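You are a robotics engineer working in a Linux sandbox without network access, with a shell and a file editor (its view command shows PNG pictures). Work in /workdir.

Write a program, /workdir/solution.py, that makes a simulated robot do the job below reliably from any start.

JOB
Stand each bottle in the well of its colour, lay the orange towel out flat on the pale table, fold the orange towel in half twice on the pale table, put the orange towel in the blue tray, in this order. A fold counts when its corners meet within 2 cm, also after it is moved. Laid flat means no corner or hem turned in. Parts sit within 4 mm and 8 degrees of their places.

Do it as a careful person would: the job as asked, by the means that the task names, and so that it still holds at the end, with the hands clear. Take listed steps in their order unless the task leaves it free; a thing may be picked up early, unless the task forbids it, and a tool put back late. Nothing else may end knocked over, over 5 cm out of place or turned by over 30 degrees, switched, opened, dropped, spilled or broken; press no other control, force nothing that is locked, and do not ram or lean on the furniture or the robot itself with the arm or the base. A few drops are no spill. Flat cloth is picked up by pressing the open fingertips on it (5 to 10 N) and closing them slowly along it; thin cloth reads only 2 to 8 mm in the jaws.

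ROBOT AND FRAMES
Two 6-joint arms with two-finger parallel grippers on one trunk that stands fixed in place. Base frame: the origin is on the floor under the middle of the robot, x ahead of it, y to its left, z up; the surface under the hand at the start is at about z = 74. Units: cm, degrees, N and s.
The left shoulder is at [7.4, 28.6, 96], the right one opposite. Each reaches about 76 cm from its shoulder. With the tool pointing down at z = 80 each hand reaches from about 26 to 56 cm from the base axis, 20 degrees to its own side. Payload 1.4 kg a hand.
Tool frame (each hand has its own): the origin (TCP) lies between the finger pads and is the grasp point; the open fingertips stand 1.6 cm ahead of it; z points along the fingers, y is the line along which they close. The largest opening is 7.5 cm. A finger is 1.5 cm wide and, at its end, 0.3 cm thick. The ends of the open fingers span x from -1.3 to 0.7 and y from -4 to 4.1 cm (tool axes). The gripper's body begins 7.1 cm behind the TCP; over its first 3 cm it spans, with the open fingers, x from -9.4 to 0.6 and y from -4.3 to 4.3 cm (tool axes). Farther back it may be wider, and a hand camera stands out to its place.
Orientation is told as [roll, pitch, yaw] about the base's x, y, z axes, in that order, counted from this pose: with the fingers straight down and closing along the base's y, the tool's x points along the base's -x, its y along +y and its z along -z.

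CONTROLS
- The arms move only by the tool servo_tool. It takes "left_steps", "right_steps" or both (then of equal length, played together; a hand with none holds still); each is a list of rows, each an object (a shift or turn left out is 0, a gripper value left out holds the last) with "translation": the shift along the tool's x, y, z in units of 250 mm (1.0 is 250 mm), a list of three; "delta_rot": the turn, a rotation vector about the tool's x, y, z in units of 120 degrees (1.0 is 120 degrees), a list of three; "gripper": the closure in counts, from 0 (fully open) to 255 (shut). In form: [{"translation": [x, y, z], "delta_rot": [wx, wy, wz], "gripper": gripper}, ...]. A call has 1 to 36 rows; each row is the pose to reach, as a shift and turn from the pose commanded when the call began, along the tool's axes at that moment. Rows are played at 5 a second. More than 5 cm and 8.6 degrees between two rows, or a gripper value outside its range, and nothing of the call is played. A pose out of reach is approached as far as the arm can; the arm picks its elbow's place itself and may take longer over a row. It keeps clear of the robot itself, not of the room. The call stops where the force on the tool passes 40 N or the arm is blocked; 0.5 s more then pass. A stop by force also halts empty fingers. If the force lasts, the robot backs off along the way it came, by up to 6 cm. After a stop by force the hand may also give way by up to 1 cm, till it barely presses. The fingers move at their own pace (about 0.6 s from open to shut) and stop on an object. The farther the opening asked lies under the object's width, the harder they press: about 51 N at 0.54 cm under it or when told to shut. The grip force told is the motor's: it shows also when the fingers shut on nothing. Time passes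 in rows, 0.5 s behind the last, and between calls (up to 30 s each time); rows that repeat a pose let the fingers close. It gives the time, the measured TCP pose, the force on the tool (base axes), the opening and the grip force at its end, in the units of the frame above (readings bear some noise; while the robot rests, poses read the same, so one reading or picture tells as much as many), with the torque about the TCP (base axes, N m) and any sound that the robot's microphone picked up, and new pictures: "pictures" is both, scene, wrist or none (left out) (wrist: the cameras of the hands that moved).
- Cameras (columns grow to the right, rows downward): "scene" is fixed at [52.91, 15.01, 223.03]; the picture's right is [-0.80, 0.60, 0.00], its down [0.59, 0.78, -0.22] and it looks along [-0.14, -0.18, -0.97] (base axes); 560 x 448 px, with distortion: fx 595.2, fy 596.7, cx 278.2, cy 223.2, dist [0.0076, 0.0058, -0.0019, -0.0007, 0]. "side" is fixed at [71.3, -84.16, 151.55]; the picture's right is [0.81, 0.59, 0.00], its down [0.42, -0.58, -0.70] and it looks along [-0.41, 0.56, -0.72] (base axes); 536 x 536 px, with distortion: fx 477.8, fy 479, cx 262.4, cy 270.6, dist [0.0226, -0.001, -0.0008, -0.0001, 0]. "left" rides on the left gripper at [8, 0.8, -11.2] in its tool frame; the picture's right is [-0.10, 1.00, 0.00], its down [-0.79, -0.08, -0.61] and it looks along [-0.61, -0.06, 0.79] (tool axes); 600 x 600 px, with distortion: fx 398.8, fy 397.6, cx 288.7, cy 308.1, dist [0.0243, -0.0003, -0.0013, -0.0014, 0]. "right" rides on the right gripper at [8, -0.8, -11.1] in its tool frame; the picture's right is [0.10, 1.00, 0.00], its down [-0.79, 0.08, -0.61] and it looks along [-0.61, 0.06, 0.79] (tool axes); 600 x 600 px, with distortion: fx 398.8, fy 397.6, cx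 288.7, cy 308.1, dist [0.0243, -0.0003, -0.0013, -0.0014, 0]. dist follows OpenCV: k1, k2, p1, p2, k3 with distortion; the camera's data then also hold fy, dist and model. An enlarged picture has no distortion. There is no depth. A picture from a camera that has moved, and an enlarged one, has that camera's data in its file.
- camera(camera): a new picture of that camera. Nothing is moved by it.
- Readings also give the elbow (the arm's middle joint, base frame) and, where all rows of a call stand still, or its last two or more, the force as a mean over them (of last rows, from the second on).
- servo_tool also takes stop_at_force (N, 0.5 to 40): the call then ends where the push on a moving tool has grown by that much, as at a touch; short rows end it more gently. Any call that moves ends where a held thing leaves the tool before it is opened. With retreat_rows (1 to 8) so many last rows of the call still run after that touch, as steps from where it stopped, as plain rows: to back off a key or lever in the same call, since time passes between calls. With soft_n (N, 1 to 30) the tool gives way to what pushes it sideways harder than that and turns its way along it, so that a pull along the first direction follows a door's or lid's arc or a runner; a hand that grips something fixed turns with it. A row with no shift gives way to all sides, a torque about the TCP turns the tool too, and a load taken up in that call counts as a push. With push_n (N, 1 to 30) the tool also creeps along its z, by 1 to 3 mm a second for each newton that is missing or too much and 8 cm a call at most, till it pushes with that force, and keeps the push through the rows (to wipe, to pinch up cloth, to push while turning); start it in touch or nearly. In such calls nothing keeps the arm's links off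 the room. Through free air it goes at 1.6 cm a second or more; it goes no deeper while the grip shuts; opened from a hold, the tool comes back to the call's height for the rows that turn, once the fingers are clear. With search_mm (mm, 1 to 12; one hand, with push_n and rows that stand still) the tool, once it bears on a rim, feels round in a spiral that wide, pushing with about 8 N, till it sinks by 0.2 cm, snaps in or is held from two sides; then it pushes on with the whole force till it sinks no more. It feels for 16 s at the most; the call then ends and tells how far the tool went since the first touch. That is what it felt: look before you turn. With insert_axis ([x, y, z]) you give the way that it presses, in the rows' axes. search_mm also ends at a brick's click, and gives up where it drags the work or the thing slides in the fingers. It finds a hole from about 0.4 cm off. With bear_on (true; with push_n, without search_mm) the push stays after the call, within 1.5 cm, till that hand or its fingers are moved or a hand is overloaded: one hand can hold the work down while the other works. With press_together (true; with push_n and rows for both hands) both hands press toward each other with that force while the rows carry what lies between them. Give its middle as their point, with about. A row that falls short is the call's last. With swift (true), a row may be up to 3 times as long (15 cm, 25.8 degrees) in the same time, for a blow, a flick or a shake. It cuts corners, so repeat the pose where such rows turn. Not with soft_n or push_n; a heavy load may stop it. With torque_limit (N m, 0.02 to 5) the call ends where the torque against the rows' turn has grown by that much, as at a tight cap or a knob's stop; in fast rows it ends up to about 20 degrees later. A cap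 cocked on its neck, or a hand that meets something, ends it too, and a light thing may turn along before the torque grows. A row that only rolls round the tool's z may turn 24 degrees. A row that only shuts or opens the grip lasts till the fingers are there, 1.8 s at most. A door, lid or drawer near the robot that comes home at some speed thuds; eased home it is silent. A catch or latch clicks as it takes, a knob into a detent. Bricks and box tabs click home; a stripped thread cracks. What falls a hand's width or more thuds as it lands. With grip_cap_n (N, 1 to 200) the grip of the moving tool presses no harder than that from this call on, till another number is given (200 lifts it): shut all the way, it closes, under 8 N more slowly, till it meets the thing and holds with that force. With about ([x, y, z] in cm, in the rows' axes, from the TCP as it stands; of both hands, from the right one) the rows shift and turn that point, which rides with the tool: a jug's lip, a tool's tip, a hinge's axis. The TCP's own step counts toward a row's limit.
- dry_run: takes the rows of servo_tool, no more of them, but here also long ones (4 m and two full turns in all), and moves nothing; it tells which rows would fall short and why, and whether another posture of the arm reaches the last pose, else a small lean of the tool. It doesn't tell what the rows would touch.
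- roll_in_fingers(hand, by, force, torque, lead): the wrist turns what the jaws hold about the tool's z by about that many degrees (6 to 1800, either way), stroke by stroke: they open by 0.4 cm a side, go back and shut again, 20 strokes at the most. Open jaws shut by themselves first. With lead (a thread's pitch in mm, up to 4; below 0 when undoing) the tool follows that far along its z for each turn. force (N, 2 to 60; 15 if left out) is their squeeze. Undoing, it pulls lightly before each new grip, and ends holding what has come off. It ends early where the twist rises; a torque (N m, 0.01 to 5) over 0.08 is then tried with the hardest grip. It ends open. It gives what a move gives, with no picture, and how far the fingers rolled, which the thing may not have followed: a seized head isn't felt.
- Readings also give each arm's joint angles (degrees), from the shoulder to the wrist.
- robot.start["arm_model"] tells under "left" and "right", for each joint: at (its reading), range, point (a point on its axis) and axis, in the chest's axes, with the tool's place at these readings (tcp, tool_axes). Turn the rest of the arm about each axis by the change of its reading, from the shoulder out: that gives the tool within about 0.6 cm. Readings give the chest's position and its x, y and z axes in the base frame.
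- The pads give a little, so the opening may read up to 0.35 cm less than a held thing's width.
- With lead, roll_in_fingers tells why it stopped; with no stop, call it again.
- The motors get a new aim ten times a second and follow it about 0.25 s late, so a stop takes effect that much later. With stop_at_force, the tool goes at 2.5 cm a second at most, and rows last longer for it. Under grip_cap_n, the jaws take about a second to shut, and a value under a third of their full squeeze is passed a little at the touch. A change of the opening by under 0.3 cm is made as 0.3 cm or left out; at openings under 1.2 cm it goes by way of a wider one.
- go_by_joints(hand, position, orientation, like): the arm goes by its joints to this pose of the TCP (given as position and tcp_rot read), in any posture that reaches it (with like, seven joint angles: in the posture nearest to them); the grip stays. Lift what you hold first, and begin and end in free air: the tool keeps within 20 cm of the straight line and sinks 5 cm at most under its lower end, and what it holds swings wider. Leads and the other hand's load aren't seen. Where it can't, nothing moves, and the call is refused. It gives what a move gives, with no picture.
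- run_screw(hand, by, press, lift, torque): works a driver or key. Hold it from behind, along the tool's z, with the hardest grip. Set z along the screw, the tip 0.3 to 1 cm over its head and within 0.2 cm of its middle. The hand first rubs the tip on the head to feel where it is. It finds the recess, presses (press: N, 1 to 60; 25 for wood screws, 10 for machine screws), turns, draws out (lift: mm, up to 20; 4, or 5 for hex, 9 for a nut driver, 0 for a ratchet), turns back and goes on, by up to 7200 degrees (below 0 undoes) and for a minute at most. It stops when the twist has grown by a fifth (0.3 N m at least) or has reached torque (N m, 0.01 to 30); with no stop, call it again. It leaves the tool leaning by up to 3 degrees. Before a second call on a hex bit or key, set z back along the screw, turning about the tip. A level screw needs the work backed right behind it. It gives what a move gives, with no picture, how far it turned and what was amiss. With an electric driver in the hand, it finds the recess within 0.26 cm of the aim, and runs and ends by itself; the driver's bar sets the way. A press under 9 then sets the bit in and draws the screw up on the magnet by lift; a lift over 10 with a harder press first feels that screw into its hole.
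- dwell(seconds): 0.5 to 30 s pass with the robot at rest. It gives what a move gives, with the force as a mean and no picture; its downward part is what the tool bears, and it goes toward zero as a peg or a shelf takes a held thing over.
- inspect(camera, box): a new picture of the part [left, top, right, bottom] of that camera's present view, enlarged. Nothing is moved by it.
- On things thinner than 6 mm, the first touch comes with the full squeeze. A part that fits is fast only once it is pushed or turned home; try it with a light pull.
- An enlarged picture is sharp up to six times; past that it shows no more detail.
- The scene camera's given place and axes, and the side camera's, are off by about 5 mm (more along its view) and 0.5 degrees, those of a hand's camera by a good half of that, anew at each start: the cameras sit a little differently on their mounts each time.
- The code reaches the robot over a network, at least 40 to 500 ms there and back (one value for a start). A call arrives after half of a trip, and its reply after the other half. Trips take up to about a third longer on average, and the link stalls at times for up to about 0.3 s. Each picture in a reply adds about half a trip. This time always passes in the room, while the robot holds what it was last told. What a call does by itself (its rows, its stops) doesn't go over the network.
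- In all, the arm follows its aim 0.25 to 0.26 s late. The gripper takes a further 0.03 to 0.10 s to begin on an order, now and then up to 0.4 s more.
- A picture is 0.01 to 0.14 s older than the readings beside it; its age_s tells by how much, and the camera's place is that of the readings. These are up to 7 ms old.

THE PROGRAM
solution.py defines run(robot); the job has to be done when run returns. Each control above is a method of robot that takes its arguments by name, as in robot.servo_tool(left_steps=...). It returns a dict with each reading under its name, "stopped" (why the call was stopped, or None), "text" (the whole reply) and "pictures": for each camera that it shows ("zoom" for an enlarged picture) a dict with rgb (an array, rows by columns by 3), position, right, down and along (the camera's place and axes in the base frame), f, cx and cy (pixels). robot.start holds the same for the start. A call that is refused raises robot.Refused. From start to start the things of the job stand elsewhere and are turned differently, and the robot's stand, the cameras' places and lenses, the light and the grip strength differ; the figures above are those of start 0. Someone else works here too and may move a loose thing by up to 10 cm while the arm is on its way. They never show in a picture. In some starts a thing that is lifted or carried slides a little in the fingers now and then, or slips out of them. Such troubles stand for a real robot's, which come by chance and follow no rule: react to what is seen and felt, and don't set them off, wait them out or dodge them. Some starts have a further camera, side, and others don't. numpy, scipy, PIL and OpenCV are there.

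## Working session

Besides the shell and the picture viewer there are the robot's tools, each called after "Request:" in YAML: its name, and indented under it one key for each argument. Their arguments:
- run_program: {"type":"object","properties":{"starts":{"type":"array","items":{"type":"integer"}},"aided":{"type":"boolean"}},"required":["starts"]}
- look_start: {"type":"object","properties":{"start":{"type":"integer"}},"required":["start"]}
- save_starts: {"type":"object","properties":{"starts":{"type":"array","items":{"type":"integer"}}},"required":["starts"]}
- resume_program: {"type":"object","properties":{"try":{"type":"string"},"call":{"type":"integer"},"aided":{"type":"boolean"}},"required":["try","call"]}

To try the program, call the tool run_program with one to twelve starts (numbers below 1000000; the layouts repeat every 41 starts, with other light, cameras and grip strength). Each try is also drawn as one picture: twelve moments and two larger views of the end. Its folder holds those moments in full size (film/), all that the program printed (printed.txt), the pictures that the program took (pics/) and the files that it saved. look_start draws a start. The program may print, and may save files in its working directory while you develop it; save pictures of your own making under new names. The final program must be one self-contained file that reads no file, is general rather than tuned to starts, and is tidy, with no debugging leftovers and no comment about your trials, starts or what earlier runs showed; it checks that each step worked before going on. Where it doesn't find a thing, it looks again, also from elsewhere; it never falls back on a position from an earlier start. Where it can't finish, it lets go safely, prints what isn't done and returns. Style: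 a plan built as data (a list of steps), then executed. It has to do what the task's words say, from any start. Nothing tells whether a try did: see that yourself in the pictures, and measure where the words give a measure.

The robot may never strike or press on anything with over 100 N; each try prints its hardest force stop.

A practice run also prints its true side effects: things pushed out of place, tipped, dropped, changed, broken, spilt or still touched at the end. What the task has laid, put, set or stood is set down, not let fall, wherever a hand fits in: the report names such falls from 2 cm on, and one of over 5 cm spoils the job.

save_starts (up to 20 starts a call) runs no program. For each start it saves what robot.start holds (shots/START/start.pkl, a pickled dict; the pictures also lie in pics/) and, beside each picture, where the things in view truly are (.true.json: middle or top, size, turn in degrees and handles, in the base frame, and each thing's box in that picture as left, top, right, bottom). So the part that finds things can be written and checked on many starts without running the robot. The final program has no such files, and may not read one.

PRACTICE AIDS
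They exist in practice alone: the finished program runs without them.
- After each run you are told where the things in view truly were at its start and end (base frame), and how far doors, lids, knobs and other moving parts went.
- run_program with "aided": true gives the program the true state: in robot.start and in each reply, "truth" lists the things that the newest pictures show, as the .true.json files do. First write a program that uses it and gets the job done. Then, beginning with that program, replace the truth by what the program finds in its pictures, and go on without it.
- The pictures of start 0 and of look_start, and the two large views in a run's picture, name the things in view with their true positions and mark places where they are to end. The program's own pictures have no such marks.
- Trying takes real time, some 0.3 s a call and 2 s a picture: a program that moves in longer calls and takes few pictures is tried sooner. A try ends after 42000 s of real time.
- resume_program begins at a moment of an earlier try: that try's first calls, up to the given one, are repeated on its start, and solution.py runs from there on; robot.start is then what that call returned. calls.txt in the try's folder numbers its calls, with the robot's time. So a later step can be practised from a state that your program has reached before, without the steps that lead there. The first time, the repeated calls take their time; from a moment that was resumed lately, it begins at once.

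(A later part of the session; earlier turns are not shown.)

```bash
cd /workdir && cat src/p8_towel.py
```

```text
# ---------------------------------------------------------------- laying the towel flat

WORK_AREA = Grid((17, -62), (70, 16), 4)
HIGH_REACH = 73.8


def survey_tray(rig, room):
    for _ in range(3):
        view = rig.look(TABLE.corners())
        with contextlib.suppress(Trouble):
            room.tray = find_tray(view, behind_arms(rig, view.table_points()))
            break
    return view


def survey_towel(rig, room, height=LAYER):
    """With the arms out of the way, find the tray and the towel's outline."""
    raise_hands(rig, room.obstacles())
    clear_view(rig, WORK_AREA.points(), room.obstacles())
    hidden = partial(behind_arms, rig)
    rough = find_towel(survey_tray(rig, room), hidden).points[::8]
    room.towel = find_towel(rig.look(np.vstack([rough + way for way in circle(3, count=8)])),
                            hidden, height)
    dbg_towel(room)  #dbg


def plan_lane(obstacles):
    """The room beside the flat towel where it fits best, and the frame of its near edge there."""
    x, y, facing = combinations((23, 25, 27), np.arange(-24, 3, 0.5), range(-16, 17, 4))
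    x += abs(facing) / 5
    hems = at_height(combinations(np.linspace(-3, 48, 35), TOWEL_WIDTH * np.r_[-0.5, 0.5]).T, 0)
    points = at_height(np.c_[x, y], BOARD_Z)[:, None] + hems @ turn_by(-facing[:, None] * UP)
    gap = np.min([box_distance(box, at_height(points, box.pose.p[2])).min(1) for box in obstacles], 0)
    best = np.argmin(np.maximum(6 - gap, 0) ** 2 + 99 * (gap < -0.4) + ((x - 23) / 2) ** 2
                     + ((y + 5) / 8) ** 2 + (facing / 8) ** 2)
    return gap[best], frame([x[best], y[best], TABLE_Z], facing[best])


def push_tray(rig, room, by):
    """Push the tray's outer wall: from within to move it aside, and from without to bring it back."""
    before, obstacles = room.tray.p, room.obstacles(but=["tray"])
    wall = -TRAY_SIZE[1] / 2 + 0.2 + 0.9 * np.sign(by)
    tips = placed(room.tray, [[0, wall + 2 * np.sign(by), 2], [0, wall - by, 2]])
    yaw, lean = combinations(bearing(room.tray.R[:, 1]) - np.r_[0, 180], range(-24, 25, 8))[..., None]
    ways = tip_pose(tips, attitude(yaw + [0, 0], lean))
    cost = (lean[:, 0] / 10) ** 2 + awkwardness(rig, "right", ways, obstacles, 7.0).max(1)
    cost += awkwardness(rig, "right", aloft(chosen(ways, np.s_[:, 0])), obstacles, 7.0)
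    dbg("push tray", by, cost.min(), yaw[cost.argmin()], lean[cost.argmin()])  #dbg
    if np.isinf(cost.min()):
        raise Trouble("the tray's wall is out of reach")
    start, end = (chosen(ways, (cost.argmin(), k)) for k in (0, 1))
    hover(rig, {"right": start}, room.obstacles(), 7.0)
    rig.go("right", start, stop_at_force=12)
    room.tray_shift += by
    rig.move({"right": [end, shifted(end, unit(start.p - end.p))]}, speed=5)
    rig.move({"right": [shifted(rig.arms["right"].aim, 4 * UP)]})
    survey_towel(rig, room)
    dbg("tray moved", (before - room.tray.p) @ room.tray.R)  #dbg
    room.tray_shift += np.clip((before - room.tray.p) @ room.tray.R[:, 1] / by - 1, -1, 0.3) * by


def spare_room(room, by=0.0):
    """The room beside the flat towel if the tray is moved aside by so much."""
    tray = slab(shifted(room.tray, -by * room.tray.R[:, 1]), TRAY_SIZE, 0.5)
    return plan_lane(room.obstacles(but=["tray"]) + [tray])[0]


def make_room(rig, room):
    """Move the tray aside as far as the towel needs, over bare table only."""
    need = next((by for by in (3, 4.5, 6, 7.5, 9) if spare_room(room, by) > 4.3), 10)
    beyond = TRAY_SIZE[1] / 2 + np.arange(2.0, need + 2)
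    rows = placed(room.tray, at_height(combinations(-beyond, range(-17, 18))[::-1].T, 0))
    clear_view(rig, rows, room.obstacles())
    view = rig.look(rows)
    taken = (sample(wooden(view), view.pixel(rows)) < 0.5) & view.shows(rows, 2) & ~behind_arms(rig, rows)
    blocked = beyond[taken.reshape(len(beyond), -1).mean(1) > 0.15] - TRAY_SIZE[1] / 2
    dbg("make room", need, taken.reshape(len(beyond), -1).mean(1))  #dbg
    by = np.min(blocked - 1.5, initial=need)
    if by < 1:
        raise Trouble("there is no bare table beside the tray")
    push_tray(rig, room, by)


def confirm_towel(rig, hand, point):
    """Make sure, by the camera of a hovering hand, that the towel's edge is still at this point."""
    outline = find_towel(rig.hand_view(hand), lambda points: points[:, 0] < 0, point[2] - TABLE_Z)
    if norm((outline.points - point)[:, :2]).min() > 2.5:
        raise Trouble("the towel is not where it was")


def take_edge(rig, room, corners, layers, goal, splay):
    """Pinch up the corners of the towel's near edge, to lay them down at the frame goal.

    Gives the hands' yaws to the edge, and where each holds the cloth, counted from its corner.
    """
    line, height, inset = edge_between(*corners), layers * LAYER, 4.0 + 0.4 * layers
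    corners, pinches, then = dict(zip(HANDS, corners)), {}, {}
    for hand, side in HANDS.items():
        inward = bearing(line.R[:, 0]) - side * SPLAY
        anchor = corners[hand] + inset * heading(inward - 2 * side * layers) + height * UP
        pinches[hand] = Pinch(anchor, inward, inset + 1.2, 7.0 * (layers - 1))
        end = Pose(placed(goal, local(line, anchor) + 3 * UP),
                   goal.R @ turn("z", side * (splay + SPLAY)))
        then[hand] = joined(end, inverted(Pose(anchor, line.R)))
    cost, poses = plan_pinches(rig, pinches, room.obstacles(), 6, then)
    dbg("take edge", cost, {h: (yaw_of(p.R).round(), p.R[:, 2]) for h, p in poses.items()})  #dbg
    if np.isinf(cost):
        raise Trouble("the towel's corners are out of reach")
    hover(rig, poses, room.obstacles(), inset + 1.2)
    for hand in HANDS:
        confirm_towel(rig, hand, corners[hand] + (height + 0.5) * UP)
    pinned = pinch_cloth(rig, pinches, poses)
    dbg_hold(rig)  #dbg
    return ({hand: yaw_to_cloth(pinches[hand], poses[hand]) for hand in HANDS},
            {hand: (pinned[hand] - corners[hand]) @ line.R for hand in HANDS})


def corner_pairs(outline):
    """Pairs of a left and a right corner, the likeliest ends of a near, short edge first."""
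    pairs = []
    for left, right in itertools.permutations(find_corners(outline), 2):
        line, apart = edge_between(left.point, right.point), norm(left.point - right.point)
        facing = abs(bearing(line.R[:, 0]))
        if facing < 100 and 9 < apart < 36:
            cloth = local(line, outline.points)[:, 0]
            doubt = (np.sqrt(min(left.flaw, 16)) + np.sqrt(min(right.flaw, 16))
                     + max(facing - 30, 0) / 10 + line.p[0] / 4 + min(-cloth.min(), cloth.max()) / 3
                     + abs(apart - TOWEL_WIDTH) / (4 if apart < TOWEL_WIDTH else 2))
            pairs.append((doubt, left, right))
    return [pair[1:] for pair in sorted(pairs, key=lambda pair: pair[0])]


def is_short_edge(left, right):
    """Whether two corners lie open at the ends of a short edge that faces the robot."""
    facing = bearing(left.point - right.point) - 90
    return (abs(norm(left.point - right.point) - TOWEL_WIDTH + 0.8) < 1.8 and abs(facing) < 45
            and all(corner.flaw < 6 and abs(wrapped(bearing(corner.inward) - facing + 45 * side)) < 20
                    for corner, side in ((left, 1), (right, -1))))


def tip_pinches(outline, corner, depth):
    """Pinches at a tip of the towel, and beside it in case it lies against something."""
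    for steps in (0, 10, -10, 20, -20):
        loop = np.roll(outline.points, -norm(outline.points - corner.point).argmin() - steps, 0)
        inward = unit(np.cross(UP, loop[10] - loop[-10]))
        yield Pinch(loop[0] + depth * inward + 1.4 * UP, bearing(inward), 6.2, 8.0)


def plan_tip(rig, room, lane, hand, corners):
    """The first of these corners that a hand can take, with the pinch and the pose for it."""
    later = Pose(placed(lane, [15, 12 * HANDS[hand], 10]), lane.R @ turn("z", -18 * HANDS[hand]))
    for corner in corners:
        for pinch in tip_pinches(room.towel, corner, 4.3 + 0.5 * (room.misses % 3)):
            then = {hand: joined(later, inverted(frame(pinch.anchor, pinch.inward)))}
            cost, poses = plan_pinches(rig, {hand: pinch}, room.obstacles(), 12, then)
            dbg("tip", hand, pinch.anchor, round(pinch.inward), corner.flaw, cost)  #dbg
            if np.isfinite(cost):
                return corner, pinch, poses[hand]
    raise Trouble(f"no tip of the towel is in reach of the {hand} hand")


def take_tip(rig, room, hand, pinch, pose):
    hover(rig, {hand: pose}, room.obstacles(), pinch.opening)
    room.misses += 1
    pinch_cloth(rig, {hand: pinch}, {hand: pose})
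    room.misses = 0
    return {hand: yaw_to_cloth(pinch, pose)}


def take_tips(rig, room, lane):
    """Pinch up one tip of a crumpled towel, draw its neighbour out of the folds, and add that one.

    Gives the yaws to the cloth of those hands that got hold of it.
    """
    obstacles, pairs = room.obstacles(), corner_pairs(room.towel)
    corners = [pair[0] for pair in pairs] + find_corners(room.towel)
    first, pinch, pose = plan_tip(rig, room, lane, "left", corners)
    yaws = take_tip(rig, room, "left", pinch, pose)
    aslant = turn_by(50 * heading(pinch.inward - 90)) @ attitude(pinch.inward + yaws["left"])
    neighbours = [right.point for left, right in pairs if left is first]
    for second, draw in itertools.product(neighbours[:1], (21, 25)):
        way = heading(bearing(first.point - second) - 33)
        spot = np.clip(second + draw * way + 17 * UP, [27, -30, 0], [58, lane.p[1] + 16, 99])
        carry(rig, [({"left": Pose(spot, aslant)}, 30)], obstacles, speed=12)
        track = second + np.arange(draw - 8)[:, None] * way
        clear_view(rig, track.mean(0) + circle(12), obstacles, ["right"])
        room.towel = find_towel(rig.look_around(track.mean(0), 22), partial(behind_arms, rig))
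        dbg_side(rig)  #dbg
        rated = [(norm(track - corner.point).min(), corner) for corner in find_corners(room.towel)]
        rated.sort(key=lambda pair: pair[0] / 3 + np.sqrt(min(pair[1].flaw, 25)))
        try:
            plan = plan_tip(rig, room, lane, "right", [corner for off, corner in rated if off < 10])
            return {**yaws, **take_tip(rig, room, "right", *plan[1:])}
        except Trouble:
            dbg("second tip:", sys.exc_info()[1])  #dbg
            rig.set_jaws(["right"], 5.0)
            raise_hands(rig, obstacles, ["right"])
    return yaws


def shake_out(rig, room, lane, yaws):
    """Let the held towel hang free, and lay it away from the robot so that its free end lies open."""
    over, obstacles, span = partial(station, yaws, lane), room.obstacles(), 0
    if len(yaws) == 2:
        slack = min(hand_span(rig), 21)
        carry(rig, [over(12, 24, slack, -SPLAY, 60), over(12, 42, slack, 0, 60)], obstacles)
        carry(rig, [over(12, 42, 34, 0, 60)], obstacles, stop_at_force=7)
        span = hand_span(rig) - 0.7
        dbg("span", span)  #dbg
    if span > TOWEL_WIDTH + 2:
        carry(rig, [over(12, 48, 22, 0, 60)], obstacles)
        rig.set_jaws(["right"], 5.0)
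        del yaws["right"]
    if len(yaws) == 1:
        make_way(rig, "right", obstacles)
    span, top = (span, 45.5) if len(yaws) == 2 else (12, 51)
    carry(rig, [over(1.5, top, span, 0, 60)], obstacles, speed=12, rest=4)
    dbg_side(rig)  #dbg
    # The free end has to touch down slowly and at a flat angle, or its hem gets tucked under.
    for speed, path in ((6, [(3, top - 1), (18, top - 8)]), (15, [(26, 28), (33, 17), (37, 5)])):
        carry(rig, [over(*place, span, 0, 60) for place in path], obstacles, speed=speed)
    let_go(rig, dict.fromkeys(yaws, -lane.R[:, 0]), obstacles)


def hand_span(rig):
    return norm(rig.arms["left"].tip - rig.arms["right"].tip)


def taut_span(width, holds):
    return width + holds["left"][1] - holds["right"][1] + 1.4


def glance(rig, near, height):
    """The outline of what lies beyond the frame near, while the hands hold the towel."""
    view = rig.look(placed(near, rectangle(46, TOWEL_WIDTH + 10) + [29, 0, 0]))
    return find_towel(view, partial(behind_arms, rig), height)


def draw_out(rig, room, lane, line, yaws, holds):
    """Lift the held short edge, set the free end down far away, and draw the towel back."""
    over, obstacles, span = partial(station, yaws), room.obstacles(), taut_span(TOWEL_WIDTH, holds)
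    reach = next(ahead for ahead in np.arange(52, 0, -0.5) if all(
        norm((placed(lane, [ahead, side * span / 2, 0]) - shoulder(hand))[:2]) < HIGH_REACH
        for hand, side in HANDS.items()))
    carry(rig, [over(line, 4, 9, span, -SPLAY, 30), over(line, 8, 28, span, -20, 45),
                over(lane, 26, 47, span, 0, 60), over(lane, reach, 45.5, span, 0, 60)],
          obstacles, speed=16, rest=4)
    dbg_side(rig)  #dbg
    carry(rig, [over(lane, reach - back, height, span, 0, 60)
                for back, height in ((0, 43.3), (3, 41.3), (7, 38.5))], obstacles, speed=6)
    dbg_side(rig)  #dbg
    carry(rig, [over(lane, reach - 19, 27, span, -10, 45), over(lane, reach - 30, 16, span, -20, 30)],
          obstacles, speed=12)
    far = find_far_edge(glance(rig, lane, LAYER), lane, TOWEL_WIDTH)
    ahead, aside, _ = local(lane, far.p)
    end = shifted(lane, lane.R @ [np.clip(ahead - 42.8, 0.5, 7), np.clip(aside, -1.5, 1.5), 0])
    dbg("far edge", ahead, aside, bearing(far.R[:, 0]) - bearing(lane.R[:, 0]), reach)  #dbg
    carry(rig, [over(end, 6, 7, span, -SPLAY, 20), over(end, 0, 1.6, span, -SPLAY, 15)],
          obstacles + [PLATE_BERTH._replace(rounding=3.8)], speed=10)
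    dbg_hold(rig)  #dbg
    let_go(rig, {hand: -lane.R @ heading(-side * SPLAY) for hand, side in HANDS.items()},
           obstacles, pat=True)


def flatten_towel(rig, room):
    """Hanging free opens one end of the towel, so it is laid out one way and then the other."""
    lane = plan_lane(room.obstacles())[1]
    edge = next(([left.point, right.point] for left, right in corner_pairs(room.towel)
                 if is_short_edge(left, right)), None)
    shaken, room.shaken = room.shaken, False
    if edge and shaken:
        draw_out(rig, room, lane, edge_between(*edge), *take_edge(rig, room, edge, 1, lane, -SPLAY))
    else:
        shake_out(rig, room, lane, take_tips(rig, room, lane))
        room.shaken = True
    survey_towel(rig, room)


def lies_flat(room):
    sheet = fit_sheet(room.towel)
    sharp = [corner for corner in find_corners(room.towel) if corner.flaw < 6]
    return (len(sharp) == 4 and sheet.ragged < 1.0
            and np.all(abs(sheet.sides - 2 * [TOWEL_WIDTH, TOWEL_LENGTH]) < 1.1))


# ---------------------------------------------------------------- folding and putting away

WHOLE_WIDTH, HALF_LENGTH, HALF_WIDTH = (28.3, 31.6), (20.6, 23.5), (12.8, 16.0)


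def plan_slide(rig, obstacles, now, goal, spot):
    """The cost and the hands' ways for sliding the towel by a spot and by the one opposite it."""
    twist = wrapped(bearing(goal.R[:, 0]) - bearing(now.R[:, 0]))
    yaw, lean, later = combinations(range(-180, 180, 15), *[range(-30, 31, 15)] * 2)[..., None]
    shares = np.linspace(0, 1, 7)
    frames = Pose(now.p + np.minimum(2 * shares[:, None], 1) * (goal.p - now.p),
                  turn("z", shares * twist) @ now.R)
    R = attitude(yaw + shares * twist, lean + shares * (later - lean))
    ways = {hand: tip_pose(frames.p + frames.R @ at_height(side * np.array(spot), 2 * LAYER), R)
            for hand, side in HANDS.items()}
    return best_pair(ways, {
        hand: (np.hypot(lean, later)[:, 0] / 30) ** 2
        + awkwardness(rig, hand, way, obstacles, 6.0).max(1)
        + awkwardness(rig, hand, aloft(chosen(way, np.s_[:, 0])), obstacles, 6.0)
        for hand, way in ways.items()})


def turn_towel(rig, room):
    """Press open fingers on the halved towel and slide it round, so that its hems lie to the right."""
    obstacles, sheet = room.obstacles(), fit_sheet(room.towel)
    lane = plan_lane(obstacles)[1]
    facing = bearing(sheet.pose.R[:, 0]) - 90 * (sheet.sides[0] < sheet.sides[1])
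    for twist, ahead, spot in itertools.product((-92, -80), (18.5, 15.5), [(-7.5, 10.5), (-7.5, 7.5)]):
        goal = Pose(placed(lane, [ahead, 0, 0]), lane.R @ turn("z", twist))
        cost, ways = plan_slide(rig, obstacles, frame(sheet.pose.p, facing), goal, spot)
        dbg("slide", spot, twist, cost, {h: (yaw_of(w.R)[[0, -1]], w.R[[0, -1], 2, 0]) for h, w in ways.items()})  #dbg
        if np.isfinite(cost):
            break
    else:
        raise Trouble("the halved towel cannot be turned where it lies")
    hover(rig, {hand: chosen(way, 0) for hand, way in ways.items()}, obstacles, 6.0)
    rig.travel({hand: [chosen(way, 0)] for hand, way in ways.items()}, speed=8, loaded=True)
    rig.travel({hand: [chosen(way, k) for k in (0, 0, 0, *range(len(way.p)))]
                for hand, way in ways.items()}, speed=5, push_n=2)
    rig.move({hand: [shifted(arm.aim, 2.5 * UP)] for hand, arm in rig.arms.items()})
    survey_towel(rig, room, 2 * LAYER)


def fold_towel(rig, room, layers):
    """Lay the near edge on the far one."""
    sheet, obstacles = fit_sheet(room.towel), room.obstacles()
    near, width = edge_between(*sheet.corners[:2]), sheet.sides[0]
    # Lifting the whole towel's edge high draws its far end into reach. Its upper half is laid a
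    # little to the left, where the second fold will need less cloth for the inner layer.
    lift, aside = ((6, 27), 0.9) if layers == 1 else ((9, 8), 0.0)
    yaws, holds = take_edge(rig, room, sheet.corners[:2], layers,
                            Pose(placed(near, [22, 0, 0]), near.R), SPLAY)
    over, span = partial(station, yaws), taut_span(width, holds)

    def ending(short):
        return edge_between(*(placed(far, holds[hand] * [-1, 1, 0] + [-by, aside + side * width / 2, 0])
                              for (hand, side), by in zip(HANDS.items(), short)))

    carry(rig, [over(near, 5, 6, span, -SPLAY, 25), over(near, *lift, span, -15, 25)],
          obstacles, speed=12)
    far = find_far_edge(glance(rig, near, layers * LAYER), near, sheet.sides[2] + 0.3)
    dbg("far edge", local(near, far.p), bearing(far.R[:, 0]) - bearing(near.R[:, 0]), holds)  #dbg
    dbg_side(rig)  #dbg
    end, height = ending([3, 3]), 0.8 + 2 * LAYER * layers
    carry(rig, [over(end, -9, 7.5 + lift[1] / 4, span, 5, 25), over(end, -4, 7, span, 22, 25),
                over(end, 0, height + 1.3, span, SPLAY, 25)], obstacles, speed=10)
    # The crease rolls on by half of the way that the hands go.
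    behind = None if layers > 1 else find_crease(glance(rig, near, 2 * LAYER), far, width, 22.1)
    end = ending([0.6, 0.6] if behind is None else 3 - np.clip(2 * behind, 0, 5))
    carry(rig, [over(end, 0, height, span, SPLAY, 25)], obstacles, speed=5)
    dbg_hold(rig)  #dbg
    let_go(rig, {hand: far.R @ heading(side * SPLAY) for hand, side in HANDS.items()},
           obstacles, pat=True)
    survey_towel(rig, room, 2 * layers * LAYER)


def has_size(room, across, ahead):
    """Whether the towel is a neat rectangle whose sides are within these bounds."""
    sheet = fit_sheet(room.towel)
    least, most = np.transpose(2 * [across, ahead])
    return sheet.ragged < 1.6 and np.all((least < sheet.sides) & (sheet.sides < most))


def is_turned(room):
    return has_size(room, HALF_LENGTH, WHOLE_WIDTH)


def is_halved(room):
    return has_size(room, WHOLE_WIDTH, HALF_LENGTH) or is_turned(room)


def is_quartered(room):
    return has_size(room, HALF_LENGTH, HALF_WIDTH) or has_size(room, HALF_WIDTH, HALF_LENGTH)


def is_stowed(room):
    inside = np.all(abs(local(room.tray, room.towel.points))[:, :2] < TRAY_SIZE[:2] / 2)
    return inside and is_quartered(room)


def tray_walls(tray):
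    length, width, height = TRAY_SIZE
    return [slab(shifted(tray, tray.R @ [x * length / 2, y * width / 2, 0]),
                 np.array([abs(y) * length, abs(x) * width, height]) + 0.2)
            for x, y in ((1, 0), (-1, 0), (0, 1), (0, -1))]


def take_spine(rig, room, spine):
    """Nip the folded towel's second crease like a book's spine; gives the hand's yaw to it.

    A deeper bite would take in more of the upper half than of the lower, and drag it askew.
    """
    hand, obstacles, widths = "right", room.obstacles(), np.r_[np.arange(6.5, 1.2, -0.5), 0]
    pinch = Pinch(placed(spine, [2.0, -0.5, 5.8]), bearing(spine.R[:, 0]), widths[0], 56.0)
    later = Pose(spine.p + [0, -15, 5], turn("yz", [pinch.tilt, 60]))
    cost, poses = plan_pinches(rig, {hand: pinch}, obstacles, 4, {hand: joined(later, inverted(spine))})
    dbg("spine", cost, yaw_of(poses[hand].R), poses[hand].R[:, 2])  #dbg
    if np.isinf(cost):
        raise Trouble("the folded towel is out of reach")
    hover(rig, poses, obstacles, pinch.opening)
    confirm_towel(rig, hand, spine.p + 1.5 * UP)
    descend(rig, hand, poses[hand], 0.2)
    aim = rig.arms[hand].aim
    rig.move({hand: [closed_to(pinch, aim, max(width, 1)) for width in widths]}, opening=widths)
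    check_hold(rig, [hand])
    dbg_hold(rig)  #dbg
    return yaw_to_cloth(pinch, aim)


def put_in_tray(rig, room):
    """Tow the folded towel over the tray's rim by its spine: hanging free would fan out its corners."""
    corners = fit_sheet(room.towel).corners
    spine = max((edge_between(corners[k - 1], corners[k]) for k in range(4)),
                key=lambda edge: edge.R[:, 0] @ heading(room.packet_facing))
    yaw = take_spine(rig, room, spine)
    middle = Pose(placed(spine, [7.3, 0, 0]), spine.R)

    def towed(line, ahead, height, tilt):
        R = line.R @ attitude(yaw, 0, -np.sign(yaw) * tilt)
        return {"right": Pose(placed(line, [ahead - 5.8, -0.5, height]), R)}, 12

    for _ in range(3):
        tray = room.tray
        goal = frame(tray.p, 90 + 0.65 * bearing(tray.R[:, 0]))
        way, twist = placed(goal, [25, 0, 0]) - middle.p, turn_vector(goal.R @ middle.R.T)
        # The towel is pulled as early in its turn as can be, and pushed as late.
        frames = [Pose(middle.p + np.minimum(share * way, share ** 2 * way),
                       turn_by(share * twist) @ middle.R) for share in np.linspace(0, 1, 5)]
        room.packet_facing, middle = 60, frames[-1]
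        carry(rig, [towed(line, 0, 2.6, 20) for line in frames], room.obstacles(), speed=5)
        survey_tray(rig, room)
        if norm(room.tray.p - tray.p) < 2:
            break
    obstacles, room.packet_facing = room.obstacles(but=["tray"]) + tray_walls(room.tray), 90
    carry(rig, [towed(goal, *place) for place in ((21.3, 9, 10), (15, 9.5, 6), (9, 8.5, 6))],
          obstacles, speed=7)
    dbg_side(rig, 18)  #dbg
    carry(rig, [towed(goal, *place) for place in ((3.5, 6.5, 6), (0, 2.6, 10))], obstacles, speed=7)
    dbg_side(rig, 18)  #dbg
    rig.set_jaws(["right"], [1.5, 2.5, 3.5, 4.5])
    survey_towel(rig, room, 4 * LAYER)
```

```bash
cd /workdir && cat src/p6_towel_see.py src/p7_cloth.py src/p9_job.py src/dbg.py src/tt.py src/res.py | cut -c1-220
```

```text
# ---------------------------------------------------------------- seeing the towel

TOWEL_LENGTH, TOWEL_WIDTH, LAYER = 44.8, 29.8, 0.6
# Points of the outline, anticlockwise and a quarter of a cm apart, and which of them are truly
# the towel's edge rather than that of the picture or of an arm.
Outline = namedtuple("Outline", "points sure")
# inward halves the corner; flaw is near 0 where it is square and sharp, with straight sides.
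Corner = namedtuple("Corner", "point inward angle flaw")
# Corners and sides run anticlockwise from the near left; ragged is the outline's distance from them.
Sheet = namedtuple("Sheet", "pose corners sides ragged")


def find_towel(view, hidden, height=LAYER):
    """The towel's outline in a view; hidden tells which points of the table cannot be seen."""
    orange = coloured(view, "orange")
    parts = patches(morph(mask_from_above(view, orange, TABLE), cv2.MORPH_OPEN, 3), 900)
    if not parts:
        raise Trouble("the orange towel is not in sight")
    extent = TABLE.point(np.argwhere(parts[0]))
    grid = Grid(extent.min(0) - 5, extent.max(0) + 5, 0.08)
    mask = morph(mask_from_above(view, orange, grid, TABLE_Z + 0.7 * height), cv2.MORPH_OPEN, 2)
    contours = cv2.findContours(mask.astype(np.uint8), cv2.RETR_EXTERNAL, cv2.CHAIN_APPROX_NONE)[0]
    points = smoothed(grid.point(max(contours, key=cv2.contourArea)[:, 0, ::-1]), 2)
    along = np.r_[0, np.cumsum(norm(np.diff(points, axis=0)))]
    points = np.stack([np.interp(np.arange(0, along[-1], 0.25), along, v) for v in points.T], -1)
    beside = points + 0.7 * unit(np.cross(np.roll(points, -2, 0) - np.roll(points, 2, 0), UP))
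    on_wood = minimum_filter1d(sample(wooden(view), view.pixel(beside)), 7, mode="wrap") > 0.9
    return Outline(points, view.shows(points, 4) & (on_wood | ~hidden(points)))


def smoothed(loop, sigma):
    return gaussian_filter1d(loop, sigma, axis=0, mode="wrap")


def area_within(points):
    return np.cross(points, np.roll(points, -1, 0))[:, 2].sum() / 2


def find_corners(outline):
    """All places where the outline juts out."""
    loop = smoothed(outline.points, 1.2)
    near, middle, far = (np.array([np.roll(loop, -k, 0), np.roll(loop, k, 0)]) for k in (4, 10, 16))
    sides = unit(far - near)
    angle = (bearing(sides[1]) - bearing(sides[0])) % 360
    bent = norm(np.cross(middle - near, sides)).sum(0)
    blunt = norm(np.cross(outline.points - near, sides)).sum(0)
    flaw = ((angle - 88) / 15) ** 2 + (bent / 0.2) ** 2 + (np.maximum(blunt - 0.25, 0) / 0.3) ** 2
    jut = (bearing(middle[1] - loop) - bearing(middle[0] - loop)) % 360
    peaks = ((jut == minimum_filter1d(jut, 21, mode="wrap")) & (jut < 155)
             & minimum_filter1d(outline.sure, 17, mode="wrap"))
    inward = unit(np.cross(UP, middle[0] - middle[1]))
    return [Corner(outline.points[k], inward[k], angle[k], flaw[k]) for k in np.flatnonzero(peaks)]


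def edge_between(left, right):
    """A frame in the middle of an edge, with its y toward the left end."""
    return frame(at_height((left + right) / 2, TABLE_Z), bearing(left - right) - 90)


def fit_sheet(outline):
    """The four-sided figure that is nearest to an outline."""
    facing = (cv2.minAreaRect(outline.points[:, :2].astype(np.float32))[2] + 45) % 90 - 45
    corners = outline.points[(outline.points @ heading(facing + 135 + 90 * np.arange(4)).T).argmax(0)]
    sides = np.roll(corners, -1, 0) - corners
    inside = np.cross(unit(sides), outline.points[:, None] - corners)[..., 2].min(1)
    facing = bearing(sides[1] - sides[3] + np.cross(UP, sides[0] - sides[2]))
    return Sheet(frame(corners.mean(0), facing), corners, norm(sides), abs(inside).max())


def find_far_edge(outline, near, width):
    """The frame of the edge that stays on the table while the one at near is lifted."""
    points = outline.points[outline.sure]
    points = points[local(near, points)[:, 0] > 12]
    if len(points) < 40:
        raise Trouble("the towel's far edge is not in sight")
    guess = Pose(placed(near, [np.percentile(local(near, points)[:, 0], 85), 0, 0]), near.R)
    points = points[local(guess, points)[:, 0] > -9]
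    spread = np.array([5, 2, 0, 0, 0, 8])

    def misses(values):
        seen = local(moved(guess, values * spread), points)
        return np.r_[np.maximum(seen[:, 0], abs(seen[:, 1]) - width / 2) / 0.3, values]

    return moved(guess, spread * least_squares(misses, np.zeros(6), loss="soft_l1").x)


def find_crease(outline, far, width, depth):
    """How much farther than depth a crease lies from the far edge, at its left and right end."""
    x, y = local(far, outline.points[outline.sure])[:, :2].T
    along = (abs(x + depth + 0.7) < 3) & (abs(y) < width / 2 - 2)
    if along.sum() < 16:
        return None

    def misses(line):
        return np.r_[(x + depth + line[0] + line[1] * y)[along] / 0.3, line[1] / 0.02]

    middle, slope = least_squares(misses, [0.7, 0], loss="soft_l1").x
    dbg("crease", along.sum(), middle + slope * width * np.array([0.5, -0.5]))  #dbg
    return middle + slope * width * np.array([0.5, -0.5])


# ---------------------------------------------------------------- handling cloth

EMPTY_JAWS = 0.12
SPLAY = 36.0
TILTS = combinations(*[range(-105, 106, 15)] * 3).T
TILTS = TILTS[norm(TILTS) <= 106]
PLATE_BERTH = OWN_BODY[0]._replace(rounding=1.5)

# One finger pins the cloth at the anchor. The other starts outside it, lower by the tilt, and
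# sweeps along the bearing inward.
Pinch = namedtuple("Pinch", "anchor inward opening tilt")


def best_pair(poses, costs):
    """The least cost for one or both hands, and the pose or row of poses that each takes for it."""
    if len(poses) == 1:
        (hand, total), = costs.items()
        return total.min(), {hand: chosen(poses[hand], total.argmin())}
    few = {hand: np.argsort(costs[hand])[:90] for hand in HANDS}
    (left, radii), (right, _) = (arm_balls(hand, chosen(poses[hand], few[hand]), HAND_ROOM)
                                 for hand in HANDS)
    gap = norm(left[:, None, ..., :7, None, :] - right[..., None, :7, :]) - radii[:7, None] - radii[:7]
    total = (costs["left"][few["left"], None] + costs["right"][few["right"]]
             + tightness(gap.reshape(*gap.shape[:2], -1).min(-1)))
    picks = np.unravel_index(total.argmin(), total.shape)
    return total.min(), {hand: chosen(poses[hand], few[hand][k]) for hand, k in zip(HANDS, picks)}


def to_inner_finger(pinch, R):
    return R[..., 1] * np.sign(R[..., 1] @ heading(pinch.inward))[..., None]


def closed_to(pinch, pose, width):
    """The pose at which jaws that have closed to this width keep to the anchor and to the table."""
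    return shifted(pose, to_inner_finger(pinch, pose.R) * [1, 1, -1] * (pinch.opening - width) / 2)


def plan_pinches(rig, pinches, obstacles, freedom, then=None):
    """The cost and the hands' poses for their pinches.

    freedom tells how far the jaws may turn, and then gives each hand a motion that is to follow.
    """
    off, flip, lean = combinations(freedom * np.arange(-2, 3) / 1.5, (90, -90), range(-36, 43, 6))
    poses, costs, obstacles = {}, {}, obstacles + [PLATE_BERTH]
    for hand, pinch in pinches.items():
        R = (attitude(pinch.inward + flip + off, 0, -np.sign(flip) * pinch.tilt)
             @ turn_by(np.outer(lean, [0, -1, 0])))
        tips = pinch.anchor - pinch.opening / 2 * to_inner_finger(pinch, R)
        # A leaning finger stands on one corner of its end.
        tips += 0.5 * R[..., 0] * np.clip(3 * R[:, 2:, 0], -1, 1)
        poses[hand] = low = tip_pose(tips, R)
        other = rig.arms[opposite(hand)].aim if len(pinches) == 1 else None
        costs[hand] = (off / freedom) ** 2 + (lean / 25) ** 2 + sum(
            awkwardness(rig, hand, shifted(low, z * UP), obstacles, pinch.opening, other) / 2
            for z in (0, 7, TRAVEL_Z - pinch.anchor[2]))
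        if then:
            later = awkwardness(rig, hand, joined(then[hand], low), obstacles)
            change = np.hypot(np.subtract.outer(off + flip, off + flip), np.subtract.outer(lean, lean))
            costs[hand] += np.minimum((later + (change / 20) ** 2).min(1), 30)
    return best_pair(poses, costs)


def hover(rig, poses, obstacles, opening):
    """Bring open hands a little over their poses, from above."""
    approach(rig, {hand: aloft(pose) for hand, pose in poses.items()}, obstacles, opening=opening)
    rig.travel({hand: [shifted(pose, z * UP) for z in (7, 5)] for hand, pose in poses.items()})


def pinch_cloth(rig, pinches, poses):
    """From above: press the open fingertips on the cloth, close them along it and lift it.

    Gives the point of the cloth that each hand pinned.
    """
    rig.travel({hand: [shifted(pose, z * UP) for z in (2.5, 1, 0)] for hand, pose in poses.items()},
               loaded=True)
    for hand, pinch in pinches.items():
        pose = poses[hand]
        widths = np.r_[[pinch.opening] * 4, np.arange(pinch.opening, 1.2, -0.5), 0]
        # Rows in which the hand stands still would each wait for the fingers.
        way = [shifted(closed_to(pinch, pose, width), 0.12 * (1 - k % 2) * pose.R[:, 0])
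               for k, width in enumerate(widths)]
        press = {"push_n": 6, "insert_axis": (-UP @ pose.R).tolist()}
        if rig.move({hand: way}, opening=widths, **press):
            rig.set_jaws([hand], 0.0, **press)
    pinned = {hand: rig.arms[hand].tip for hand in poses}
    rig.travel({hand: [Pose(rig.arms[hand].pose.p + 3.5 * UP, pose.R)]
                for hand, pose in poses.items()}, speed=8)
    check_hold(rig, poses)
    return pinned


def holding(rig):
    return [hand for hand, arm in rig.arms.items() if EMPTY_JAWS < arm.opening < 3]


def check_hold(rig, hands):
    for hand in hands:
        if hand not in holding(rig):
            raise Trouble(f"the {hand} hand holds no cloth")


def carry(rig, stations, obstacles, **options):
    """Lead held cloth through stations.

    A station is ({hand: the fingertip's place with the tool's axes}, how far these may turn).
    """
    poses = {hand: arm.aim for hand, arm in rig.arms.items()}
    ways, obstacles = {hand: [] for hand in stations[0][0]}, obstacles + [PLATE_BERTH]
    for tips, freedom in stations:
        between = unit(tips["left"].p - tips["right"].p) if len(tips) > 1 else np.zeros(3)
        turned = (norm(TILTS) ** 2 - 0.5 * (TILTS @ between) ** 2) / freedom ** 2
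        choices, costs = {}, {}
        for hand, tip in tips.items():
            choices[hand] = tip_pose(tip.p, turn_by(TILTS) @ tip.R)
            motion = norm(inverse(hand, choices[hand]) - inverse(hand, poses[hand]))
            other = None if len(tips) > 1 else poses[opposite(hand)]
            costs[hand] = (turned + (motion / 120) ** 2
                           + awkwardness(rig, hand, choices[hand], obstacles, other=other))
        cost, best = best_pair(choices, costs)
        dbg("  carry", [(h[0], tips[h].p, turn_vector(best[h].R @ tips[h].R.T).round()) for h in tips], cost)  #dbg
        if np.isinf(cost):
            raise Trouble("the cloth cannot be carried there")
        poses.update(best)
        for hand in tips:
            ways[hand].append(best[hand])
    stopped = rig.move(ways, loaded=len(ways) > 1, **options)
    if stopped and (stopped == OUT_OF_REACH or "stop_at_force" not in options):
        raise Trouble(stopped)
    check_hold(rig, ways)


def station(yaws, line, ahead, height, span, splay, freedom):
    """Hands over a line on the table; splay turns their jaws toward the corners' diagonals."""
    return {hand: Pose(placed(line, [ahead, HANDS[hand] * span / 2, height]),
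                       line.R @ attitude(yaw + HANDS[hand] * splay))
            for hand, yaw in yaws.items()}, freedom


def yaw_to_cloth(pinch, pose):
    return 90 * np.sign(wrapped(yaw_of(pose.R) - pinch.inward))


def let_go(rig, outward, obstacles, pat=False):
    """Open the jaws with the inner fingers at rest, and leave each the way that its hem points.

    With pat, those fingers dab the hem down as they pass over it.
    """
    aims, widths = {hand: rig.arms[hand].aim for hand in outward}, np.arange(1.5, 5.6)

    def leg(hand, width, along, rise):
        aim = aims[hand]
        drift = aim.R[:, 1] * np.sign(aim.R[:, 1] @ outward[hand])
        pose = shifted(aim, drift * (width - 0.5) / 2 + along * outward[hand] + rise * UP)
        lowest = placed(pose, FINGERTIP)[2] - abs(drift[2]) * width / 2
        return shifted(pose, max(TABLE_Z + 0.9 - lowest, 0) * UP)

    def room_along(hand, way):
        return min(clearance(hand, stacked(way), obstacles + [PLATE_BERTH], widths[-1]).min(), 0.3)

    rig.move({hand: [leg(hand, w, 0, 0) for w in widths] for hand in aims}, opening=widths, loaded=True)
    dabs = [(at + 0.2 * k, rise) for at in (0.7, 1.8) for k, rise in enumerate((0.2, -1.1, -1.1, 0.3))]
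    path = dabs + [(3, 2), (3.5, 4)] if pat else [(0.6, 0.3), (1, 2), (1.5, 4)]
    rig.move({hand: max(([leg(hand, widths[-1], share * along, rise) for along, rise in path]
                         for share in (1, 0.5, 0)), key=partial(room_along, hand)) for hand in aims},
             speed=6, loaded=True)
    raise_hands(rig, obstacles, outward)


# ---------------------------------------------------------------- the job

# act makes one attempt and looks at its outcome, done judges that outcome, recover makes ready for
# another attempt after a mishap, and needs is the step whose outcome this one builds on.
Step = namedtuple("Step", "name act done recover attempts needs")


def recover_bottles(rig, room):
    if not holds_bottle(rig, room):
        room.held = None
        rig.set_jaws(HANDS, 3.9, grip_cap_n=200)
    survey_bench(rig, room)
    if room.held:
        park_bottle(rig, room)


def recover_towel(rig, room):
    """Lay down whatever cloth the hands still hold, and look at it afresh."""
    hands = holding(rig)
    if hands:
        lane, arms = plan_lane(room.obstacles())[1], rig.arms
        tips = np.array([arms[hand].tip for hand in hands])
        for hand in set(HANDS) - set(hands):
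            rig.set_jaws([hand], 5.0)
            raise_hands(rig, room.obstacles(), [hand])
        drop = tips[:, 2].max() - TABLE_Z - 3.5
        with contextlib.suppress(Trouble):
            if drop > 10 and len(hands) == 1:
                make_way(rig, opposite(hands[0]), room.obstacles())
            way = placed(lane, [10, 0, 0]) - tips.mean(0) if drop > 10 else 0
            carry(rig, [({hand: Pose(at_height(tip + way * along, tip[2] - drop * down), arms[hand].aim.R)
                          for hand, tip in zip(hands, tips)}, 40) for along, down in ((0.7, 0.3), (1, 1))],
                  room.obstacles(but=["tray"]), speed=12)
    rig.set_jaws(HANDS, 5.0)
    survey_towel(rig, room)


def bottle_steps(room):
    return [Step(f"stand the {colour} bottle in its well", partial(seat_bottle, colour=colour),
                 partial(Room.seated, colour=colour), recover_bottles, 6, None)
            for colour in bottle_order(room)]


def towel_steps():
    steps = [Step("make room for the towel", make_room, lambda room: spare_room(room) > 3.6,
                  recover_towel, 2, None)]
    needs = None
    for name, act, done, attempts in [
            ("lay the towel out flat", flatten_towel, lies_flat, 4),
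            ("fold the towel in half", partial(fold_towel, layers=1), is_halved, 2),
            ("turn the halved towel", turn_towel, is_turned, 2),
            ("fold the towel in half again", partial(fold_towel, layers=2), is_quartered, 2),
            ("put the towel in the tray", put_in_tray, is_stowed, 2)]:
        needs = Step(name, act, done, recover_towel, attempts, needs)
        steps.append(needs)
    return steps + [Step("put the tray back", lambda rig, room: push_tray(rig, room, -room.tray_shift),
                         lambda room: abs(room.tray_shift) < 2, recover_towel, 3, None)]


def carry_out(rig, room, step, tries):
    """Attempt a step until it is done, making good the steps that it builds on if need be."""
    while not step.done(room):
        if tries[step.name] >= step.attempts or step.needs and not carry_out(rig, room, step.needs, tries):
            return False
        tries[step.name] += 1
        dbg("STEP", step.name, tries[step.name])  #dbg
        for action in (step.act, step.recover, step.recover, step.recover):
            try:
                action(rig, room)
                break
            except Trouble as trouble:
                print(f"{step.name}: {trouble}")
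                dbg("TROUBLE", trouble)  #dbg
    return True


# ---- development only
import pickle, traceback, sys, time
np.set_printoptions(precision=2, suppress=True, linewidth=220)
_LOG = open('log.txt', 'w', buffering=1)
_S = dict(n=0, t=0, truth={}, views=0, last=None)
def _f(x): return round(float(x), 2) if isinstance(x, (float, np.floating)) else x
def dbg(*a): print('[%d %.0fs]' % (_S['n'], _S['t']), *map(_f, a), file=_LOG)
def dbg_move(rig, hand, goal, reply, options):
    arm = rig.arms[hand]
    dbg('   mv', hand[0], 'tip', arm.tip, 'err', arm.read.p - goal.p, norm(turn_vector(goal.R.T @ arm.read.R)), 'F', arm.force, 'w', arm.opening, options or '', reply['stopped'] or '',
        [l for l in reply['text'].split('\n') if not l.startswith(('left_', 'right_', 'chest', 'time', 'left joints', 'right joints', 'stopped in'))] or '')
def dbg_view(rig, view, name):
    _S['views'] += 1
    view.id = _S['n']
    with open('views.pkl', 'ab') as f:
        pickle.dump(dict(n=_S['n'], name=name, jpg=cv2.imencode('.jpg', view.rgb, [1, 97, cv2.IMWRITE_JPEG_SAMPLING_FACTOR, cv2.IMWRITE_JPEG_SAMPLING_FACTOR_444])[1], K=view.K, pose=tuple(view.pose), balance=view.balance
                         tools={h: tuple(a.pose) for h, a in rig.arms.items()}, openings={h: a.opening for h, a in rig.arms.items()}), f)
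def dbg_img(name, rgb): cv2.imwrite('d%03d_%s.jpg' % (_S['n'], name), np.ascontiguousarray(rgb[..., ::-1]))
def truth(name): return _S['truth'].get(name)
def _take_truth(reply):
    for t in reply.get('truth') or []: _S['truth'][t['name']] = t
_call = Rig.call
def _logged(self, control, **k):
    _S['n'] += 1
    reply = _call(self, control, **k)
    _S['t'] = reply.get('time', _S['t']); _S['last'] = reply
    _take_truth(reply)
    return reply
Rig.call = _logged
def save_cal(rig):
    pickle.dump(dict(errors={h: a.errors for h, a in rig.arms.items()}, scene=tuple(rig.scene.pose), balance=rig.balance), open('cal.pkl', 'wb'))
def dbg_bottle(view, mask, pose, room):
    im = view.rgb.copy(); im[morph(mask, cv2.MORPH_GRADIENT, 1) & mask] = (0, 255, 255)
    cv2.polylines(im, [cv2.convexHull(np.round(view.pixel(placed(pose, BOTTLE))).astype(np.int32))], True, (255, 0, 255), 1)
    for w in WELLS: cv2.polylines(im, [np.round(np.clip(view.pixel(placed(room.holder.pose, w + circle(2.125))), -9000, 9000)).astype(np.int32)], True, (0, 0, 0), 1)
    dbg_img('b', im)

def _true_towel():
    t = truth('orange towel')
    if not t: return ''
    c = np.array(t['own_corners'])
    return ('TRUE', c.ravel(), 'top', t['top_z'], 'open', t['lies_open'], 'gaps03,12,01,23', np.array([norm((c[a] - c[b])[:2]) for a, b in ((0, 3), (1, 2), (0, 1), (2, 3))]))
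def dbg_towel(room):
    s = fit_sheet(room.towel)
    dbg('TOWEL area', area_within(room.towel.points), 'at', s.pose.p[:2], bearing(s.pose.R[:, 0]), 'sides', s.sides, 'ragged', s.ragged, 'flaws', [round(c.flaw, 1).item() for c in find_corners(room.towel)])
    dbg('     ', *_true_towel())
PICS = False
def dbg_side(rig, r=24):
    if not PICS or _S.get('side') is False: return
    try:
        if 'side' not in _S: _S['side'] = rig.call('camera', camera='side')['pictures']['side']
        p = np.mean([rig.arms[h].tip for h in holding(rig) or HANDS], axis=0); p[2] = (p[2] + 74) / 2
        v = View.of(_S['side']); px = v.pixel(p + circle(r)); c = px.mean(0); s = max(np.ptp(px, axis=0).max() / 2, 45)
        c = np.clip(c, s, np.array(v.rgb.shape[1::-1]) - s)
        dbg_img('side', rig.call('inspect', camera='side', box=[int(c[0] - s), int(c[1] - s), int(c[0] + s), int(c[1] + s)])['pictures']['zoom']['rgb'])
        dbg('     ', *_true_towel())
    except Trouble: _S['side'] = False
def dbg_hold(rig, side=False):
    if not PICS: return
    for h in holding(rig): rig.hand_view(h)
    if side: dbg_side(rig, 18)
    else: dbg('     ', *_true_towel())
PICS=True
def run(robot):
    _take_truth(robot.start);rig=Rig(robot);room=Room();tries=Counter()
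    calibrate(rig);save_cal(rig)
    survey_bench(rig,room);survey_towel(rig,room)
    print([(s.name,carry_out(rig,room,s,tries)) for s in towel_steps()],tries)

import base64
def resumed_rig(robot):
    cal=pickle.loads(base64.b64decode('gASVJQMAAAAAAAB9lCiMBmVycm9yc5R9lCiMBGxlZnSUjBZudW1weS5fY29yZS5tdWx0aWFycmF5lIwMX3JlY29uc3RydWN0lJOUjAVudW1weZSMB25kYXJyYXmUk5RLAIWUQwFilIeUUpQoSwFLEIWUaAeMBWR0eXBllJOUjAJmOJSJiIeUU
    start=dict(robot.dwell(seconds=0.5));start['pictures']={}
    for c in ('left','right','scene'):
        o=robot.camera(camera=c);start['pictures'][c]=o['pictures'][c];_take_truth(o)
    class Proxy:
        def __getattr__(self,k): return start if k=='start' else getattr(robot,k)
    rig=Rig(Proxy());_S['n']=4
    for h,a in rig.arms.items(): a.errors=cal['errors'][h]
    rig.scene.pose=Pose(*cal['scene']);rig.balance=cal['balance'];save_cal(rig)
    return rig
```

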